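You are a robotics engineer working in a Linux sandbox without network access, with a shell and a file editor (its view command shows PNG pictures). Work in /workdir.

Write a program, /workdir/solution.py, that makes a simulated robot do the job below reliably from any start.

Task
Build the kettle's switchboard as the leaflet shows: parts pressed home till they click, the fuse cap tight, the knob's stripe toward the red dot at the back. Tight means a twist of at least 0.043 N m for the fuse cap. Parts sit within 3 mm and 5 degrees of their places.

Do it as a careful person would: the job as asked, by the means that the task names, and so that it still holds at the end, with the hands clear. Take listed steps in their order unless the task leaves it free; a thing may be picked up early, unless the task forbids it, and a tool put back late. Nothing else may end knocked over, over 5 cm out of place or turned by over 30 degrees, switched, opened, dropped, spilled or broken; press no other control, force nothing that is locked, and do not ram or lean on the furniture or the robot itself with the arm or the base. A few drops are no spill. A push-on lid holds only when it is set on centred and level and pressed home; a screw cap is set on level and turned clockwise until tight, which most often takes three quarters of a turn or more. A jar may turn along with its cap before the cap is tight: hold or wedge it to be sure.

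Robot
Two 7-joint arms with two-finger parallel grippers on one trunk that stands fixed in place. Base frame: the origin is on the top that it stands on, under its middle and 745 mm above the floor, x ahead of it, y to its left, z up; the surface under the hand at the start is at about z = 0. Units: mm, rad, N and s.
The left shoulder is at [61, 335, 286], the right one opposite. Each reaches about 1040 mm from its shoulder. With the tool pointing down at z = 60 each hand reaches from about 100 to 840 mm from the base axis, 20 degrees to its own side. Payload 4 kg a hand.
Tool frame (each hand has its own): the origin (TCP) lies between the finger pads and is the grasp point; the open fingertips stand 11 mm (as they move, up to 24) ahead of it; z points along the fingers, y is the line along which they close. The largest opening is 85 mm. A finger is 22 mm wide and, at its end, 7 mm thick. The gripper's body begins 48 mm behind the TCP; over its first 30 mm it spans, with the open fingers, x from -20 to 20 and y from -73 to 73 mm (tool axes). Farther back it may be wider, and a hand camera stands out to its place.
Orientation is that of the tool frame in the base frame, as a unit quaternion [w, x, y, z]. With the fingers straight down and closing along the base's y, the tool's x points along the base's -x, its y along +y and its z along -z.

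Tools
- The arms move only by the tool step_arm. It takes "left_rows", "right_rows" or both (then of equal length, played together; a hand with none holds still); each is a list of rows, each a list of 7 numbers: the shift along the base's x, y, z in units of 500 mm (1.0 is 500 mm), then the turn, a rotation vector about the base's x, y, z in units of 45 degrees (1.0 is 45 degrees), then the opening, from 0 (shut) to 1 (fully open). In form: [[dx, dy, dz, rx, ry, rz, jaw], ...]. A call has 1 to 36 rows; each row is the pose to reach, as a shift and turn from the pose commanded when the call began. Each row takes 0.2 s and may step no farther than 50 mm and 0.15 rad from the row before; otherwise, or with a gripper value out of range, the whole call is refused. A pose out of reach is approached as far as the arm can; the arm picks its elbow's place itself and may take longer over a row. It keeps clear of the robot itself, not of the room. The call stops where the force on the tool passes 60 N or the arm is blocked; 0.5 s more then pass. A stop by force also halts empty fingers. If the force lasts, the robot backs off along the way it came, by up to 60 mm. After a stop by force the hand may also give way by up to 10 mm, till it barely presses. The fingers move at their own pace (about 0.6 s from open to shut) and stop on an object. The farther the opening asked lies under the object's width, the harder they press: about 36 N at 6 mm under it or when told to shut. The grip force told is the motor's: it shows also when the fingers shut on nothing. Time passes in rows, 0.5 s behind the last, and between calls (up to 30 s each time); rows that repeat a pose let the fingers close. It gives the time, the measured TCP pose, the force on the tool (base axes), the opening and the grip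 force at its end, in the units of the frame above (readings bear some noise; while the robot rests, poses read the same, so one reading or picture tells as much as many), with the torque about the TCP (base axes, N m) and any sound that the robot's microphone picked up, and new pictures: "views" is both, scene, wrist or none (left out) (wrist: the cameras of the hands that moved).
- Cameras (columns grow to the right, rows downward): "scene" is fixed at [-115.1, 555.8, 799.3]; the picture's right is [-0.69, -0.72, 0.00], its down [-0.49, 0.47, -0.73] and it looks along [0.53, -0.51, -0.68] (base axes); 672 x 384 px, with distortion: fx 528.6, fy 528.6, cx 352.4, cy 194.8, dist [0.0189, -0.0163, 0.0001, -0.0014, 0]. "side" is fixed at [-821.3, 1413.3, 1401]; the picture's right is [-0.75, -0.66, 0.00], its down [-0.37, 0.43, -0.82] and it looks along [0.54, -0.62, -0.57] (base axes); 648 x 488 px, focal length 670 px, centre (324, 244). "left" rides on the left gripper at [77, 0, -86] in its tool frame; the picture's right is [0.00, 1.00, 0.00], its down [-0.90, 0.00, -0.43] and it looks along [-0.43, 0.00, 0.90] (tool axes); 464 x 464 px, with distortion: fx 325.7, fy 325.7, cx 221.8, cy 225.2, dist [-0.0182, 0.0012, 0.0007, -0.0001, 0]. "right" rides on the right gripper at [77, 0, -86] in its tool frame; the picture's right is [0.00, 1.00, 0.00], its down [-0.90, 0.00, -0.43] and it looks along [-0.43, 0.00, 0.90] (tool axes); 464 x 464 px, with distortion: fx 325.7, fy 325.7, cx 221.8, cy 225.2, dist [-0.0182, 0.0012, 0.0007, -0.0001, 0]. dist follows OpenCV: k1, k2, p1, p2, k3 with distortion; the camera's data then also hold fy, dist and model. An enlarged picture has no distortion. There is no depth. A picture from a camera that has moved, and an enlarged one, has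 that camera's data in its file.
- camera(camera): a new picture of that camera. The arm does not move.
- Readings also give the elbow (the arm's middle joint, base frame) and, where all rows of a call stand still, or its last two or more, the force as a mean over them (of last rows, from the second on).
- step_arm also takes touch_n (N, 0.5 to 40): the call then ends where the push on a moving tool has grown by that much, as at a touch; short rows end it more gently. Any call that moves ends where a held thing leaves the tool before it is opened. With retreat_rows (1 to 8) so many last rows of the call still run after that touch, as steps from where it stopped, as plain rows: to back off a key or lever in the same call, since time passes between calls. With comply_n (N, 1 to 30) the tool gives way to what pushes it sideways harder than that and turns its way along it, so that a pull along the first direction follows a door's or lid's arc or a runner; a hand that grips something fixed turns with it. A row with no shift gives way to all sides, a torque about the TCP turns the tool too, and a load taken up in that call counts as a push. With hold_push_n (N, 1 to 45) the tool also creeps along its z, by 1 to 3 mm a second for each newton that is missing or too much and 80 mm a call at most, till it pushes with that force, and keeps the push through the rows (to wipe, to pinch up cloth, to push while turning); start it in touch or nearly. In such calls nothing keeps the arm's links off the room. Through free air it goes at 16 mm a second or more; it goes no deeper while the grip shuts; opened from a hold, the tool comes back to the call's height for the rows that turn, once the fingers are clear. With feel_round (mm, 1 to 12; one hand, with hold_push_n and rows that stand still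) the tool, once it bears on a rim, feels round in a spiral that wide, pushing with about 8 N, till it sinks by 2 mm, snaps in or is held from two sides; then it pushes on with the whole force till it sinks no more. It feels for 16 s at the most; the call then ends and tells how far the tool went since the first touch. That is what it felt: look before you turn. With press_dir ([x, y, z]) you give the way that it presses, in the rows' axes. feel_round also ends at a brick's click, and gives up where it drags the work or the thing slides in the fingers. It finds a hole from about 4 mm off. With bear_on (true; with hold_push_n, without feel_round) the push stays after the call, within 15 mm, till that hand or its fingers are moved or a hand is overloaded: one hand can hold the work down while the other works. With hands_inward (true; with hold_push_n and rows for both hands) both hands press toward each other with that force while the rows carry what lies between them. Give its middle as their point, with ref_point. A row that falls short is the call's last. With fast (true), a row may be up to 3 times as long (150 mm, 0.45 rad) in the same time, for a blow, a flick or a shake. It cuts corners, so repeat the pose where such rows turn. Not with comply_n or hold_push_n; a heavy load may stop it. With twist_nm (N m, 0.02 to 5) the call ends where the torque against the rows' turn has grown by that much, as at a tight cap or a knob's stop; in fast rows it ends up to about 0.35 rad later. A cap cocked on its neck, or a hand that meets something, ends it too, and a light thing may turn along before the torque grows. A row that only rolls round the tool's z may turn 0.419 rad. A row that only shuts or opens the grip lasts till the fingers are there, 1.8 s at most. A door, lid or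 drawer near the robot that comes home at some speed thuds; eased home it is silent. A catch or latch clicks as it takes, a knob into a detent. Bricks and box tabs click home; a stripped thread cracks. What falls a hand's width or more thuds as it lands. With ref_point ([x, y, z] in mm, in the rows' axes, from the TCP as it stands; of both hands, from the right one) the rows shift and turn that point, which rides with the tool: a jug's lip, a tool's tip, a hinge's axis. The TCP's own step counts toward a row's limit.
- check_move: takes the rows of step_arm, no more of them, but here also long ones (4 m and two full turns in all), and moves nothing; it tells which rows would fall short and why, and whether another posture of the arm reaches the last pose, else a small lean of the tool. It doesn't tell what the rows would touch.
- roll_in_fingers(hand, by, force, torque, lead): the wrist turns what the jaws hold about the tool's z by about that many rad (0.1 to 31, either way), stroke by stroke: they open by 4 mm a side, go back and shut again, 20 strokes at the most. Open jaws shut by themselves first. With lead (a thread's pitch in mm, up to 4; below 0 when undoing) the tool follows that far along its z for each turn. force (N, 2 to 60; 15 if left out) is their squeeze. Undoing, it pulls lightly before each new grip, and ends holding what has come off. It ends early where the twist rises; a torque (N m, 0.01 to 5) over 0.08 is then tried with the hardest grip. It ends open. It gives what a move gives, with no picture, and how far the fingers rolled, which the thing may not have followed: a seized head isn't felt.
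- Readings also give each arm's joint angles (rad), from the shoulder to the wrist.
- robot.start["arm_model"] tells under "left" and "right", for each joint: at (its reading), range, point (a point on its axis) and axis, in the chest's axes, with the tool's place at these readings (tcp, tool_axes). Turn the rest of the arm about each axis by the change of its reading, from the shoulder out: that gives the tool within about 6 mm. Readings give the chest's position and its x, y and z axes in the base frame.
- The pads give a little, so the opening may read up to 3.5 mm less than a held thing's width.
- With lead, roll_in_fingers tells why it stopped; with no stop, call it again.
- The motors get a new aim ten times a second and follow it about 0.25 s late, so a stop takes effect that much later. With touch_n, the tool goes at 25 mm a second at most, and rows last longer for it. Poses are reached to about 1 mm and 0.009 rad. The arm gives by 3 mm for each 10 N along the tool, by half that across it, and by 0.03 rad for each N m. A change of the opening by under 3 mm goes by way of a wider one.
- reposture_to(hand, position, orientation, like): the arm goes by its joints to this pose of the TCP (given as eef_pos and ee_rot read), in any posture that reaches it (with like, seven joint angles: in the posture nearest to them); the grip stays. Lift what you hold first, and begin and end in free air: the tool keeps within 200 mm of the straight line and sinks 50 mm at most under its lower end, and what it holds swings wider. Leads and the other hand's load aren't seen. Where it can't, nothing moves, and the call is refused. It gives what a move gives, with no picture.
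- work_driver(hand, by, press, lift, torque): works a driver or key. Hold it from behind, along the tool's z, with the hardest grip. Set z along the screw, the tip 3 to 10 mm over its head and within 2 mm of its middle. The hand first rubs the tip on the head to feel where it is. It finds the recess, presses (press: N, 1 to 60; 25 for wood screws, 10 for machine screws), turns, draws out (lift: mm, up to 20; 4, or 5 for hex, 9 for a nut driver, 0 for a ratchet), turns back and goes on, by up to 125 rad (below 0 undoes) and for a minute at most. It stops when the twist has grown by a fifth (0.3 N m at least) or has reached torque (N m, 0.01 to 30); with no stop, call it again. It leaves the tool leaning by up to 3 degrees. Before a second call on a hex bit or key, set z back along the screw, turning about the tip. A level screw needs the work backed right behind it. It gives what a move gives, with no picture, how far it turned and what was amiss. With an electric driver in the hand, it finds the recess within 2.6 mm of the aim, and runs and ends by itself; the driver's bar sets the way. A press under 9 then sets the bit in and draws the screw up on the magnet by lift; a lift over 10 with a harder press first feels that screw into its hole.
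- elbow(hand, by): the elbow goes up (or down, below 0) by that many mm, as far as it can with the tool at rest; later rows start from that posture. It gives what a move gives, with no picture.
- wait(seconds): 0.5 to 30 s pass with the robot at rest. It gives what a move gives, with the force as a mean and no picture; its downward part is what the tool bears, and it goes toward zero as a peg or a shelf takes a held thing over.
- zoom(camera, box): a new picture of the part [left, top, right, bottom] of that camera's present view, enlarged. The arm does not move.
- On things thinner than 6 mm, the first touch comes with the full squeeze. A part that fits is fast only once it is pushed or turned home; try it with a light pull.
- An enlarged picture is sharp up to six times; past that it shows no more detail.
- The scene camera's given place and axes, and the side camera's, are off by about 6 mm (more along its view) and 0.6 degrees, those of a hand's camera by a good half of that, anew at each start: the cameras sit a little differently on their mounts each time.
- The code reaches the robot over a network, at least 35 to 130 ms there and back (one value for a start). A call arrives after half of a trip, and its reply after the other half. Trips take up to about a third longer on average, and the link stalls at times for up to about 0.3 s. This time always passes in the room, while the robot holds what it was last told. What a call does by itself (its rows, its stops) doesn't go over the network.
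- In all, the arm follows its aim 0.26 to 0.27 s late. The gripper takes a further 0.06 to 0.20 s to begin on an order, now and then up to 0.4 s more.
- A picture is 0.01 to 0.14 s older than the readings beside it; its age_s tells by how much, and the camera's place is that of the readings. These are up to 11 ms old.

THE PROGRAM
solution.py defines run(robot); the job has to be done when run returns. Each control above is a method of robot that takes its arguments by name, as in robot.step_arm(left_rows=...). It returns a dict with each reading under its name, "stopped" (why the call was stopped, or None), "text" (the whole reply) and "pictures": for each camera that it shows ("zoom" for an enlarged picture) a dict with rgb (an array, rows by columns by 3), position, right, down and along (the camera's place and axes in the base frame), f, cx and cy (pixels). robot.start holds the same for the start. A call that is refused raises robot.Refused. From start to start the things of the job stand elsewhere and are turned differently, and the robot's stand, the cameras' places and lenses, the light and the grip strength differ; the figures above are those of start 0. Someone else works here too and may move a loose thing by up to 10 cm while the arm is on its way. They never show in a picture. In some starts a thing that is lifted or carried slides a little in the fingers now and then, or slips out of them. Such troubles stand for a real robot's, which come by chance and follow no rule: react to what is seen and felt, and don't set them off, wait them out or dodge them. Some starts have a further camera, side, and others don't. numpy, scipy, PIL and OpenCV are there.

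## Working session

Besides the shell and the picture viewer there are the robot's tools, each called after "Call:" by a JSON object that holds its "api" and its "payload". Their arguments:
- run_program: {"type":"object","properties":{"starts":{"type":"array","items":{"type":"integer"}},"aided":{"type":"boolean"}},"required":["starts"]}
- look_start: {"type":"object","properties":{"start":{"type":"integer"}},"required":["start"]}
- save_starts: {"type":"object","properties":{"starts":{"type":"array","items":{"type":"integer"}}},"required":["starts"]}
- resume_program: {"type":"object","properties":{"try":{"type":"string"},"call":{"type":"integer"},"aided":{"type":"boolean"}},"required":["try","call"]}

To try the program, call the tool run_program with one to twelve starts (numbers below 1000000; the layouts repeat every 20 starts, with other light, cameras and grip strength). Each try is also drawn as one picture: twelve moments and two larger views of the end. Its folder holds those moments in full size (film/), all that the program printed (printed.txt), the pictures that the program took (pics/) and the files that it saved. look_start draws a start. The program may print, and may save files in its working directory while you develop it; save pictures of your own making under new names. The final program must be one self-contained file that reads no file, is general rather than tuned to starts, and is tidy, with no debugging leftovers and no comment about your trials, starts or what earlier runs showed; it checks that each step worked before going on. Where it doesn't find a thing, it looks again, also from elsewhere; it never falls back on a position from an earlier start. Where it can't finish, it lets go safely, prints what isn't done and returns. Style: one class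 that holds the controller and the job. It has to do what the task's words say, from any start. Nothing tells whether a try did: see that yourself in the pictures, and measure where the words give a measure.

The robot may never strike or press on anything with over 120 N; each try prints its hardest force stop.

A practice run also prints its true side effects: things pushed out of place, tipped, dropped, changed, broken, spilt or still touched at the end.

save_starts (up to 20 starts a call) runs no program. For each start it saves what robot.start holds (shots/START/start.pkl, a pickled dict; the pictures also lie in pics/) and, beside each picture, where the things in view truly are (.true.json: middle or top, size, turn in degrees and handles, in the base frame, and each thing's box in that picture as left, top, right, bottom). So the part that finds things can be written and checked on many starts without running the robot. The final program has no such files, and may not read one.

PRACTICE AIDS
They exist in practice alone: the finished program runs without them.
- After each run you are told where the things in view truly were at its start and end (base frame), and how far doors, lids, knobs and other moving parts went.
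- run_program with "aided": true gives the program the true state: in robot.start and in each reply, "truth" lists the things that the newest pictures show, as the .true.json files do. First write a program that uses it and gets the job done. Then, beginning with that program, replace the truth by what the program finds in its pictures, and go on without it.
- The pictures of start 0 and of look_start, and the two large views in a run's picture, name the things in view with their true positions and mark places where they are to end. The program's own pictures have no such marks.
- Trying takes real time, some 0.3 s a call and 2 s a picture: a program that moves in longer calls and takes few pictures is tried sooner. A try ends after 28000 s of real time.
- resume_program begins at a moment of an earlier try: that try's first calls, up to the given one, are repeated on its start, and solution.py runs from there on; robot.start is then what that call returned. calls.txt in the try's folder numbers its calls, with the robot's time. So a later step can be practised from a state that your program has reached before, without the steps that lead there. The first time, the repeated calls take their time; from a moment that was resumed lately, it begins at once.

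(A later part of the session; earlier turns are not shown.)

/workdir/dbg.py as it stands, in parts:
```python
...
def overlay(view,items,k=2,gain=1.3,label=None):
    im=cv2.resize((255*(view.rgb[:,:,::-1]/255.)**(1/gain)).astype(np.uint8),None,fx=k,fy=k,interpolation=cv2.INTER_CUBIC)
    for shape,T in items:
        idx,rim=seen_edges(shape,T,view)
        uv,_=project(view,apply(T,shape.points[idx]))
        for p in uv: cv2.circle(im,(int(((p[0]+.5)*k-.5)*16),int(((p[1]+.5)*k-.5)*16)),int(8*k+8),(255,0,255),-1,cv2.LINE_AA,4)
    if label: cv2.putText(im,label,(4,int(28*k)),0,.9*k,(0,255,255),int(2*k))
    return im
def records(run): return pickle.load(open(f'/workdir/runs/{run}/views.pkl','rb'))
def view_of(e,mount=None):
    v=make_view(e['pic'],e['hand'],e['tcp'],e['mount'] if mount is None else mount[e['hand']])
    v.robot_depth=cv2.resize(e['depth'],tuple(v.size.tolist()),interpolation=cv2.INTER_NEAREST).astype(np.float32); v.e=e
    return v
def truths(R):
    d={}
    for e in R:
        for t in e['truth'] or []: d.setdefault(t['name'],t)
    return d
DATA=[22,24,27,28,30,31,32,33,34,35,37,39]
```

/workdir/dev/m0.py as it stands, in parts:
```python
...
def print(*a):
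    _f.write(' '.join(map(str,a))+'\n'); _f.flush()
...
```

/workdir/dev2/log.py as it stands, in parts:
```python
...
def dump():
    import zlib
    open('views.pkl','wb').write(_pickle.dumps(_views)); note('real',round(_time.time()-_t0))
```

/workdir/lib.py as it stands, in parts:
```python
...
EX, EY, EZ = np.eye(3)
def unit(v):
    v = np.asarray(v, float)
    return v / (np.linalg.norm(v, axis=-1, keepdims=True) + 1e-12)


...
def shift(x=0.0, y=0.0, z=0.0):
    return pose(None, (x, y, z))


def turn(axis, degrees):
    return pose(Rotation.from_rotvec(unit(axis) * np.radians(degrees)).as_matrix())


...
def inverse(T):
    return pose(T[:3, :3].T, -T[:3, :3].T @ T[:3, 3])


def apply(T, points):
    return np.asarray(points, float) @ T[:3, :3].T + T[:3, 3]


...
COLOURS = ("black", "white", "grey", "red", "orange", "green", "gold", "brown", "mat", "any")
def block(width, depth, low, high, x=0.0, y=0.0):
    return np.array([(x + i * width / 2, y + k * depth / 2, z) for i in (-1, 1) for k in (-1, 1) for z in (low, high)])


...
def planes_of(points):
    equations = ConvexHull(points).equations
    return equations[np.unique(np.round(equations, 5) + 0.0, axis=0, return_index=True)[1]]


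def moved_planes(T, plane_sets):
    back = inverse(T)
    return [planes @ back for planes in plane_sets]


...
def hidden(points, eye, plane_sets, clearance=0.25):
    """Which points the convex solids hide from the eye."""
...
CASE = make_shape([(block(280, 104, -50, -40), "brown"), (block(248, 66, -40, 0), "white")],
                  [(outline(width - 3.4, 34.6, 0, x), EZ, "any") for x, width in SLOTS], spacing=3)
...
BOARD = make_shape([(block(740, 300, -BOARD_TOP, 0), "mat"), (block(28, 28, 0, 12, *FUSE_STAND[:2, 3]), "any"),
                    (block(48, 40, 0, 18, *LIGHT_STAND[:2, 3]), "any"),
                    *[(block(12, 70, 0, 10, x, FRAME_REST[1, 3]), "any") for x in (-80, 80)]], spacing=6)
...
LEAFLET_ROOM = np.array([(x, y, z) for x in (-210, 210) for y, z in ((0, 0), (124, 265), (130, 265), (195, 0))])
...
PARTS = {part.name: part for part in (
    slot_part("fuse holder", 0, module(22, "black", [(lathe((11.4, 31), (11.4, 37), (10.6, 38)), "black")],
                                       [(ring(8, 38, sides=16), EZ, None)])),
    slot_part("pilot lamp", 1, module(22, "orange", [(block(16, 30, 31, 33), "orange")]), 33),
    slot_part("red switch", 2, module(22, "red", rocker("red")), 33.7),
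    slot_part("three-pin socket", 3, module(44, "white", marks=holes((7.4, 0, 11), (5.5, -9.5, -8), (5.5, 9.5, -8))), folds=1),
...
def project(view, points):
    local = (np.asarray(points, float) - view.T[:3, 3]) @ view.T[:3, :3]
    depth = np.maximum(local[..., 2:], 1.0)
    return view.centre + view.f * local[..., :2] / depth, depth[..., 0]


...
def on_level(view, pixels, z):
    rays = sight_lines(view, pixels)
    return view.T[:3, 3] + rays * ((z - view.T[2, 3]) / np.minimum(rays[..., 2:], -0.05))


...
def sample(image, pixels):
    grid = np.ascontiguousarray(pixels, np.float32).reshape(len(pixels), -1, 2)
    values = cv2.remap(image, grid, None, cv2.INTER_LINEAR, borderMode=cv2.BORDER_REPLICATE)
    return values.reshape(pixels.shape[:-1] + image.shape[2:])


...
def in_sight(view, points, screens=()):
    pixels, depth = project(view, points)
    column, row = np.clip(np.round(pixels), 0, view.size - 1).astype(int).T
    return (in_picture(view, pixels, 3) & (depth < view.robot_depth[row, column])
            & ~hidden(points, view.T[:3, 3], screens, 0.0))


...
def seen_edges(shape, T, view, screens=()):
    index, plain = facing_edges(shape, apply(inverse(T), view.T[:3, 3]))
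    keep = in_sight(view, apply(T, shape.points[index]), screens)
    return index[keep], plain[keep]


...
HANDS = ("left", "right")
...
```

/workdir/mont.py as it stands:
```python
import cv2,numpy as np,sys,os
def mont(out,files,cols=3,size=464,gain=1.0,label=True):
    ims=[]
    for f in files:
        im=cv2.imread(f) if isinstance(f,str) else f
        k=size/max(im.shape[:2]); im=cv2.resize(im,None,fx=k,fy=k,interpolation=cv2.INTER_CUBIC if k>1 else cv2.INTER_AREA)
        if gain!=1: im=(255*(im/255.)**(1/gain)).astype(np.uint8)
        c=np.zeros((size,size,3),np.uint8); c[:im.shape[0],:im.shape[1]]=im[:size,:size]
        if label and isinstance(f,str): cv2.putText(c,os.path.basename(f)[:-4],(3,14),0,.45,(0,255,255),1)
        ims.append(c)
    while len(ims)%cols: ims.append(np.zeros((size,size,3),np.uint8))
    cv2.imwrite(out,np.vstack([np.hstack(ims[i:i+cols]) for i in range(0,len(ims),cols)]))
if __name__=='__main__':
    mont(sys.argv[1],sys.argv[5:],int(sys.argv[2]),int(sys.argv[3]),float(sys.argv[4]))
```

View /tmp/m.png

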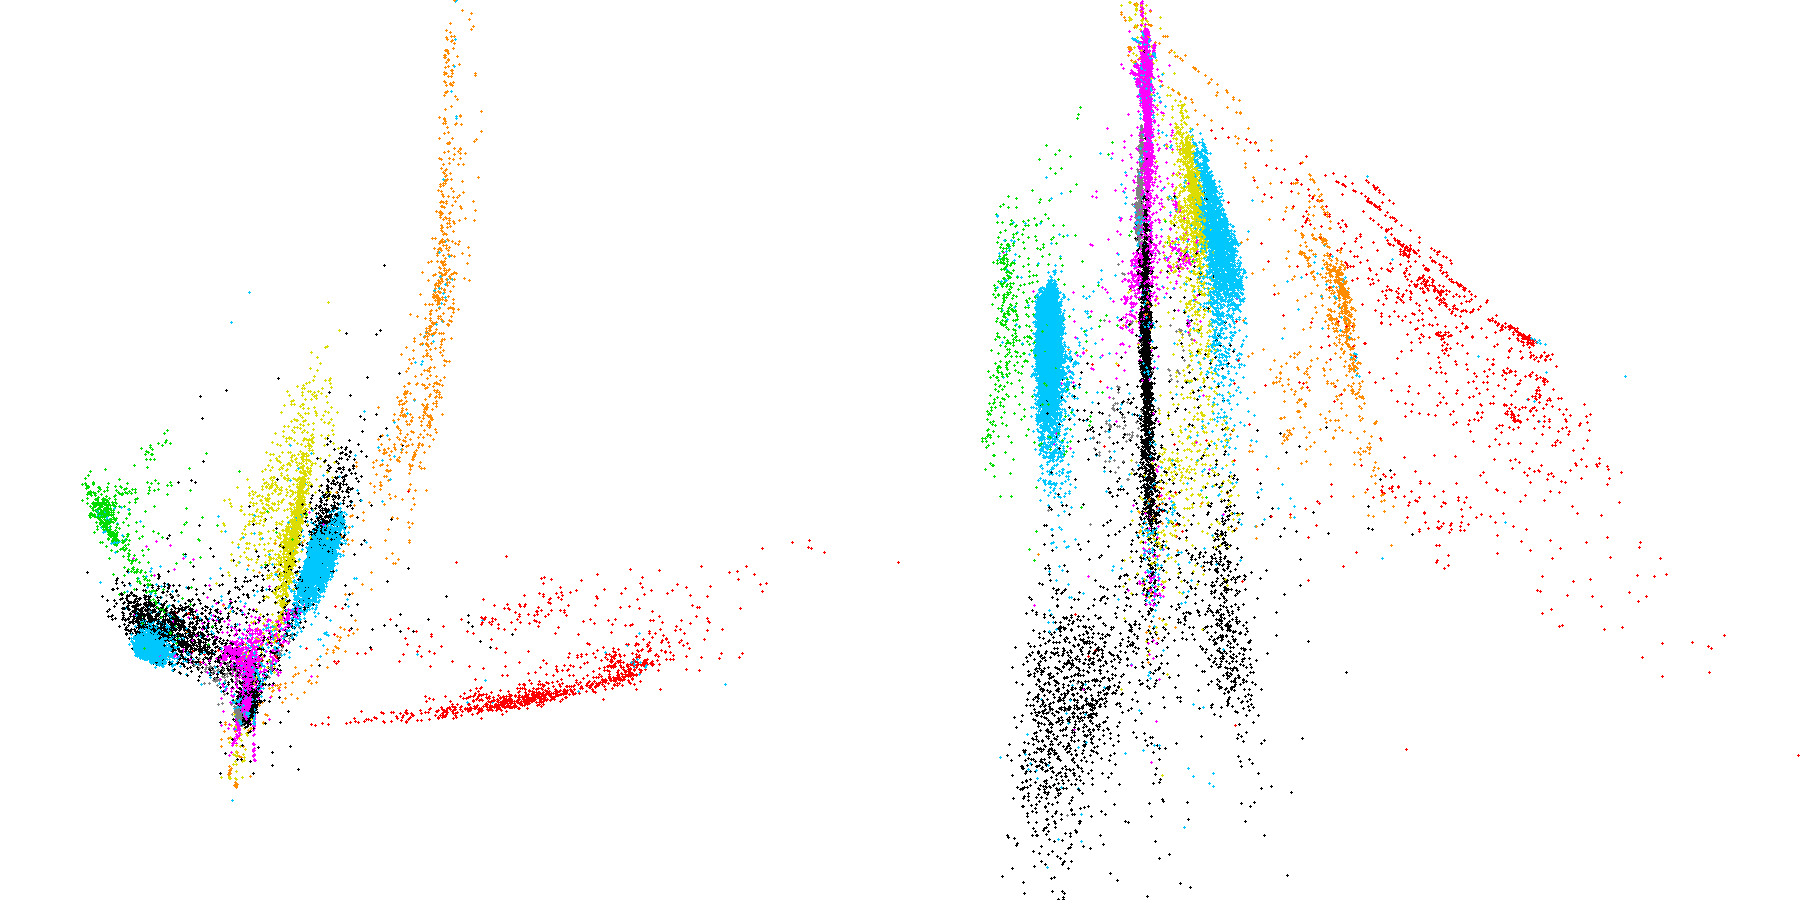

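```bash
cd /workdir && cat > /tmp/col2.py <<'E'
import sys; sys.path.insert(0,'/workdir')
from dbg import *
from collections import defaultdict
cal=pickle.load(open('/tmp/cal.pkl','rb')); POSES=pickle.load(open('/tmp/poses.pkl','rb')); X=defaultdict(list); rng=np.random.default_rng(0)
def feat(px,m):
    L=np.log(px+6)-np.log(m+6); return np.c_[L[:,0]-L[:,1],L[:,1]-L[:,2],L.mean(1)]
for s in DATA:
    R=records(f'018_start{s}'); M,C=cal[s]; t=truths(R); V=[view_of(e,M) for e in R]; ref={}
    B=C@shift(0,-40,-50)
    for h in HANDS:
        px=np.vstack([v.tone[::4,::4].reshape(-1,3) for v in [v for v in V if v.hand==h and v.e['point'] is None][1:2]]); ref[h]=np.median(px[(px[:,1]>1.08*px[:,0])&(px[:,1]>1.1*px[:,2])&(px[:,1]>30)],0)
    l=t['leaflet']; LF=shift(*l['centre'][:2],0)@turn(EZ,l['yaw'])@shift(0,-97)
    screens=moved_planes(C,CASE.planes)+moved_planes(B,BOARD.planes[1:])+moved_planes(LF,[planes_of(LEAFLET_ROOM)])
    for n,part in PARTS.items():
        if (s,n) in POSES: screens+=moved_planes(POSES[s,n],part.shape.planes)
        elif n in t: screens.append(planes_of(apply(shift(*t[n]['centre']),block(66,66,-35,35))))
    def take(shape,T,v,k):
        eye=apply(inverse(T),v.T[:3,3]); rays=unit(eye-shape.skin); cs=(rays*shape.normals).sum(1)
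        ok=(cs>.25)&~hidden(shape.skin,eye,shape.planes)&in_sight(v,apply(T,shape.skin))
        e=shape.points[seen_edges(shape,T,v)[0]]
        if ok.sum()<5 or len(e)<3: return
        from scipy.spatial import cKDTree
        uv,d=project(v,apply(T,shape.skin)); ok&=cKDTree(project(v,apply(T,e))[0]).query(uv)[0]>1.3*v.f/d
        ok&=rng.random(len(ok))<k*cs
        if ok.sum()<1: return
        F=feat(sample(v.tone,uv[ok]),ref[v.hand])
        for c in set(shape.colour[ok]): X[COLOURS[c]].append(F[shape.colour[ok]==c])
    for v in V:
        for n,part in PARTS.items():
            if (s,n) in POSES and (v.e['point'] is not None and np.linalg.norm(v.e['point']-t[n]['centre'])<14 or any(v is u for u in V[-4:]) and n!='fuse'): take(part.shape,POSES[s,n],v,1)
        if any(v is u for u in V[-4:]): take(CASE,C,v,.2)
        uv=rng.uniform(5,458,(500,2)); P=on_level(v,uv,9); b=apply(inverse(B),P); on=(np.abs(b[:,0])<365)&(np.abs(b[:,1])<145)
        P[~on]=on_level(v,uv[~on],0); b=apply(inverse(B),P); off=((np.abs(b[:,0])>380)|(np.abs(b[:,1])>160))&(b[:,0]>-560)&(b[:,0]<650)&(b[:,1]<400)&(P[:,0]>0)
        ok=np.ones(500,bool)
        for d in ((0,0),(2,2),(-2,2),(2,-2),(-2,-2)): ok&=in_sight(v,P+(*d,.5),screens)
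        F=feat(sample(v.tone,uv),ref[v.hand]); X['mat'].append(F[on&ok]); X['wood'].append(F[off&ok])
pickle.dump({k:np.vstack(x) for k,x in X.items()},open('/tmp/colX.pkl','wb'))
E
python3 /tmp/col2.py; cat > /tmp/col3.py <<'E'
import pickle,numpy as np,cv2
X=pickle.load(open('/tmp/colX.pkl','rb')); rng=np.random.default_rng(0); np.set_printoptions(precision=2,suppress=True)
for c,K in dict(black=4,white=4,grey=3,red=4,orange=4,green=3,gold=4,brown=3,mat=3,wood=4,any=3).items():
    x=X[c][rng.permutation(len(X[c]))[:15000]]; best=None
    for trial in range(4):
        mu=x[rng.choice(len(x),K)]; sd=np.tile(x.std(0),(K,1)); w=np.ones(K)/K
        for it in range(60):
            p=w*np.exp(-.5*(((x[:,None]-mu)/sd)**2).sum(2))/sd.prod(1)/15.75; tot=p.sum(1)+.02/8; r=p/tot[:,None]; n=r.sum(0)+1e-9
            mu=r.T@x/n[:,None]; sd=np.sqrt(np.maximum(r.T@x**2/n[:,None]-mu**2,0)+np.array([.012,.012,.05])**2); w=n/len(x)
        ll=np.log(tot).mean()
        if best is None or ll>best[0]: best=(ll,w,mu,sd)
    print(c,len(X[c]))
    for w,m,s in sorted(zip(*best[1:]),key=lambda z:-z[0]): print('   ',round(w,2),m,s)
E
python3 /tmp/col3.py
```

```text
black 10169
    0.38 [ 0.28 -0.15 -0.13] [0.02 0.03 0.33]
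    0.28 [ 0.09  0.07 -1.44] [0.09 0.06 0.27]
    0.17 [ 0.5   0.32 -1.13] [0.06 0.11 0.29]
    0.14 [ 0.28 -0.01 -1.03] [0.07 0.05 0.37]
white 17436
    0.65 [ 0.28 -0.13  0.96] [0.02 0.02 0.12]
    0.18 [ 0.29 -0.07  0.69] [0.02 0.03 0.15]
    0.12 [ 0.29 -0.    0.09] [0.05 0.04 0.48]
    0.05 [ 0.26 -0.19  1.01] [0.02 0.03 0.08]
grey 4182
    0.49 [ 0.26 -0.16  0.46] [0.01 0.02 0.11]
    0.41 [ 0.25 -0.17  0.61] [0.01 0.02 0.12]
    0.1 [ 0.24 -0.05 -0.39] [0.06 0.04 0.4 ]
red 3087
    0.42 [ 1.37 -0.03 -0.14] [0.08 0.03 0.14]
    0.27 [ 1.08 -0.12  0.25] [0.09 0.02 0.14]
    0.2 [ 1.41  0.14 -0.76] [0.2  0.06 0.17]
    0.09 [ 0.84 -0.15  0.51] [0.12 0.02 0.12]
orange 2706
    0.39 [0.78 0.64 0.17] [0.04 0.13 0.29]
    0.35 [0.84 1.17 0.11] [0.02 0.3  0.15]
    0.12 [ 0.33 -0.1   0.25] [0.09 0.13 0.92]
    0.11 [ 0.88  1.12 -0.43] [0.03 0.15 0.17]
green 2457
    0.46 [-0.11  0.32  0.21] [0.03 0.04 0.18]
    0.37 [-0.1   0.4  -0.26] [0.08 0.05 0.17]
    0.16 [-0.    0.18  0.36] [0.06 0.07 0.25]
gold 12589
    0.46 [0.43 0.38 0.43] [0.02 0.06 0.14]
    0.28 [0.39 0.22 0.58] [0.02 0.07 0.16]
    0.19 [ 0.42  0.53 -0.51] [0.06 0.13 0.2 ]
    0.07 [0.31 0.03 0.36] [0.05 0.2  0.74]
brown 1734
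    0.37 [ 0.65  0.4  -0.71] [0.03 0.07 0.31]
    0.33 [ 0.59  0.23 -0.4 ] [0.04 0.06 0.22]
    0.29 [0.48 0.03 0.06] [0.05 0.07 0.24]
mat 101156
    0.91 [-0. -0.  0.] [0.02 0.02 0.14]
    0.07 [ 0.01  0.03 -0.4 ] [0.03 0.03 0.17]
    0.02 [ 0.15  0.06 -0.76] [0.14 0.08 0.36]
wood 49126
    0.47 [0.49 0.25 0.33] [0.02 0.04 0.13]
    0.39 [0.46 0.2  0.51] [0.02 0.04 0.12]
    0.12 [0.52 0.3  0.09] [0.03 0.03 0.21]
    0.02 [ 0.29 -0.03 -0.81] [0.02 0.03 0.16]
any 2400
    0.38 [ 0.33  0.02 -0.03] [0.02 0.04 0.28]
    0.32 [ 0.3  -0.08  0.38] [0.02 0.04 0.27]
    0.27 [ 0.39  0.35 -0.04] [0.1  0.29 0.63]
```

```bash
cd /workdir && cat > /tmp/t.py <<'E'
import sys; sys.path.insert(0,'/workdir')
from dbg import *
cal=pickle.load(open('/tmp/cal.pkl','rb')); ims=[]
for s in DATA:
    R=records(f'018_start{s}'); t=truths(R)
    print(s,[(n,x['tilt']) for n,x in t.items() if x['tilt']>1])
    for n,x in t.items():
        if x['tilt']>60 or (n=='fuse' and s in(22,31)) or (s==37 and n in PARTS and n!='cover frame'):
            vs=[view_of(e) for e in R if e['point'] is not None and np.linalg.norm(e['point']-x['centre'])<14]
            for v in vs[:2 if x['tilt']>100 or n=='fuse' and s!=37 else 1]: ims.append(overlay(v,[],1,1.3,f'{s} {n} {x["tilt"]}'))
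mont('/tmp/m.png',ims,8,232); print(len(ims))
E
python3 /tmp/t.py
```

```text
22 [('timer unit', 26), ('fuse cap', 89)]
24 [('two-pin socket', 15)]
27 []
28 [('night light', 135)]
30 [('fuse holder', 155), ('two-pin socket', 17), ('timer unit', 13), ('night light', 135)]
31 [('pilot lamp', 84), ('white switch', 84)]
32 [('three-pin socket', 11), ('two-pin socket', 17), ('night light', 135)]
33 []
34 [('two-pin socket', 18)]
35 [('fuse holder', 90), ('timer knob', 24)]
37 [('three-pin socket', 18), ('timer unit', 19)]
39 [('fuse holder', 84), ('pilot lamp', 84), ('three-pin socket', 12)]
28
```

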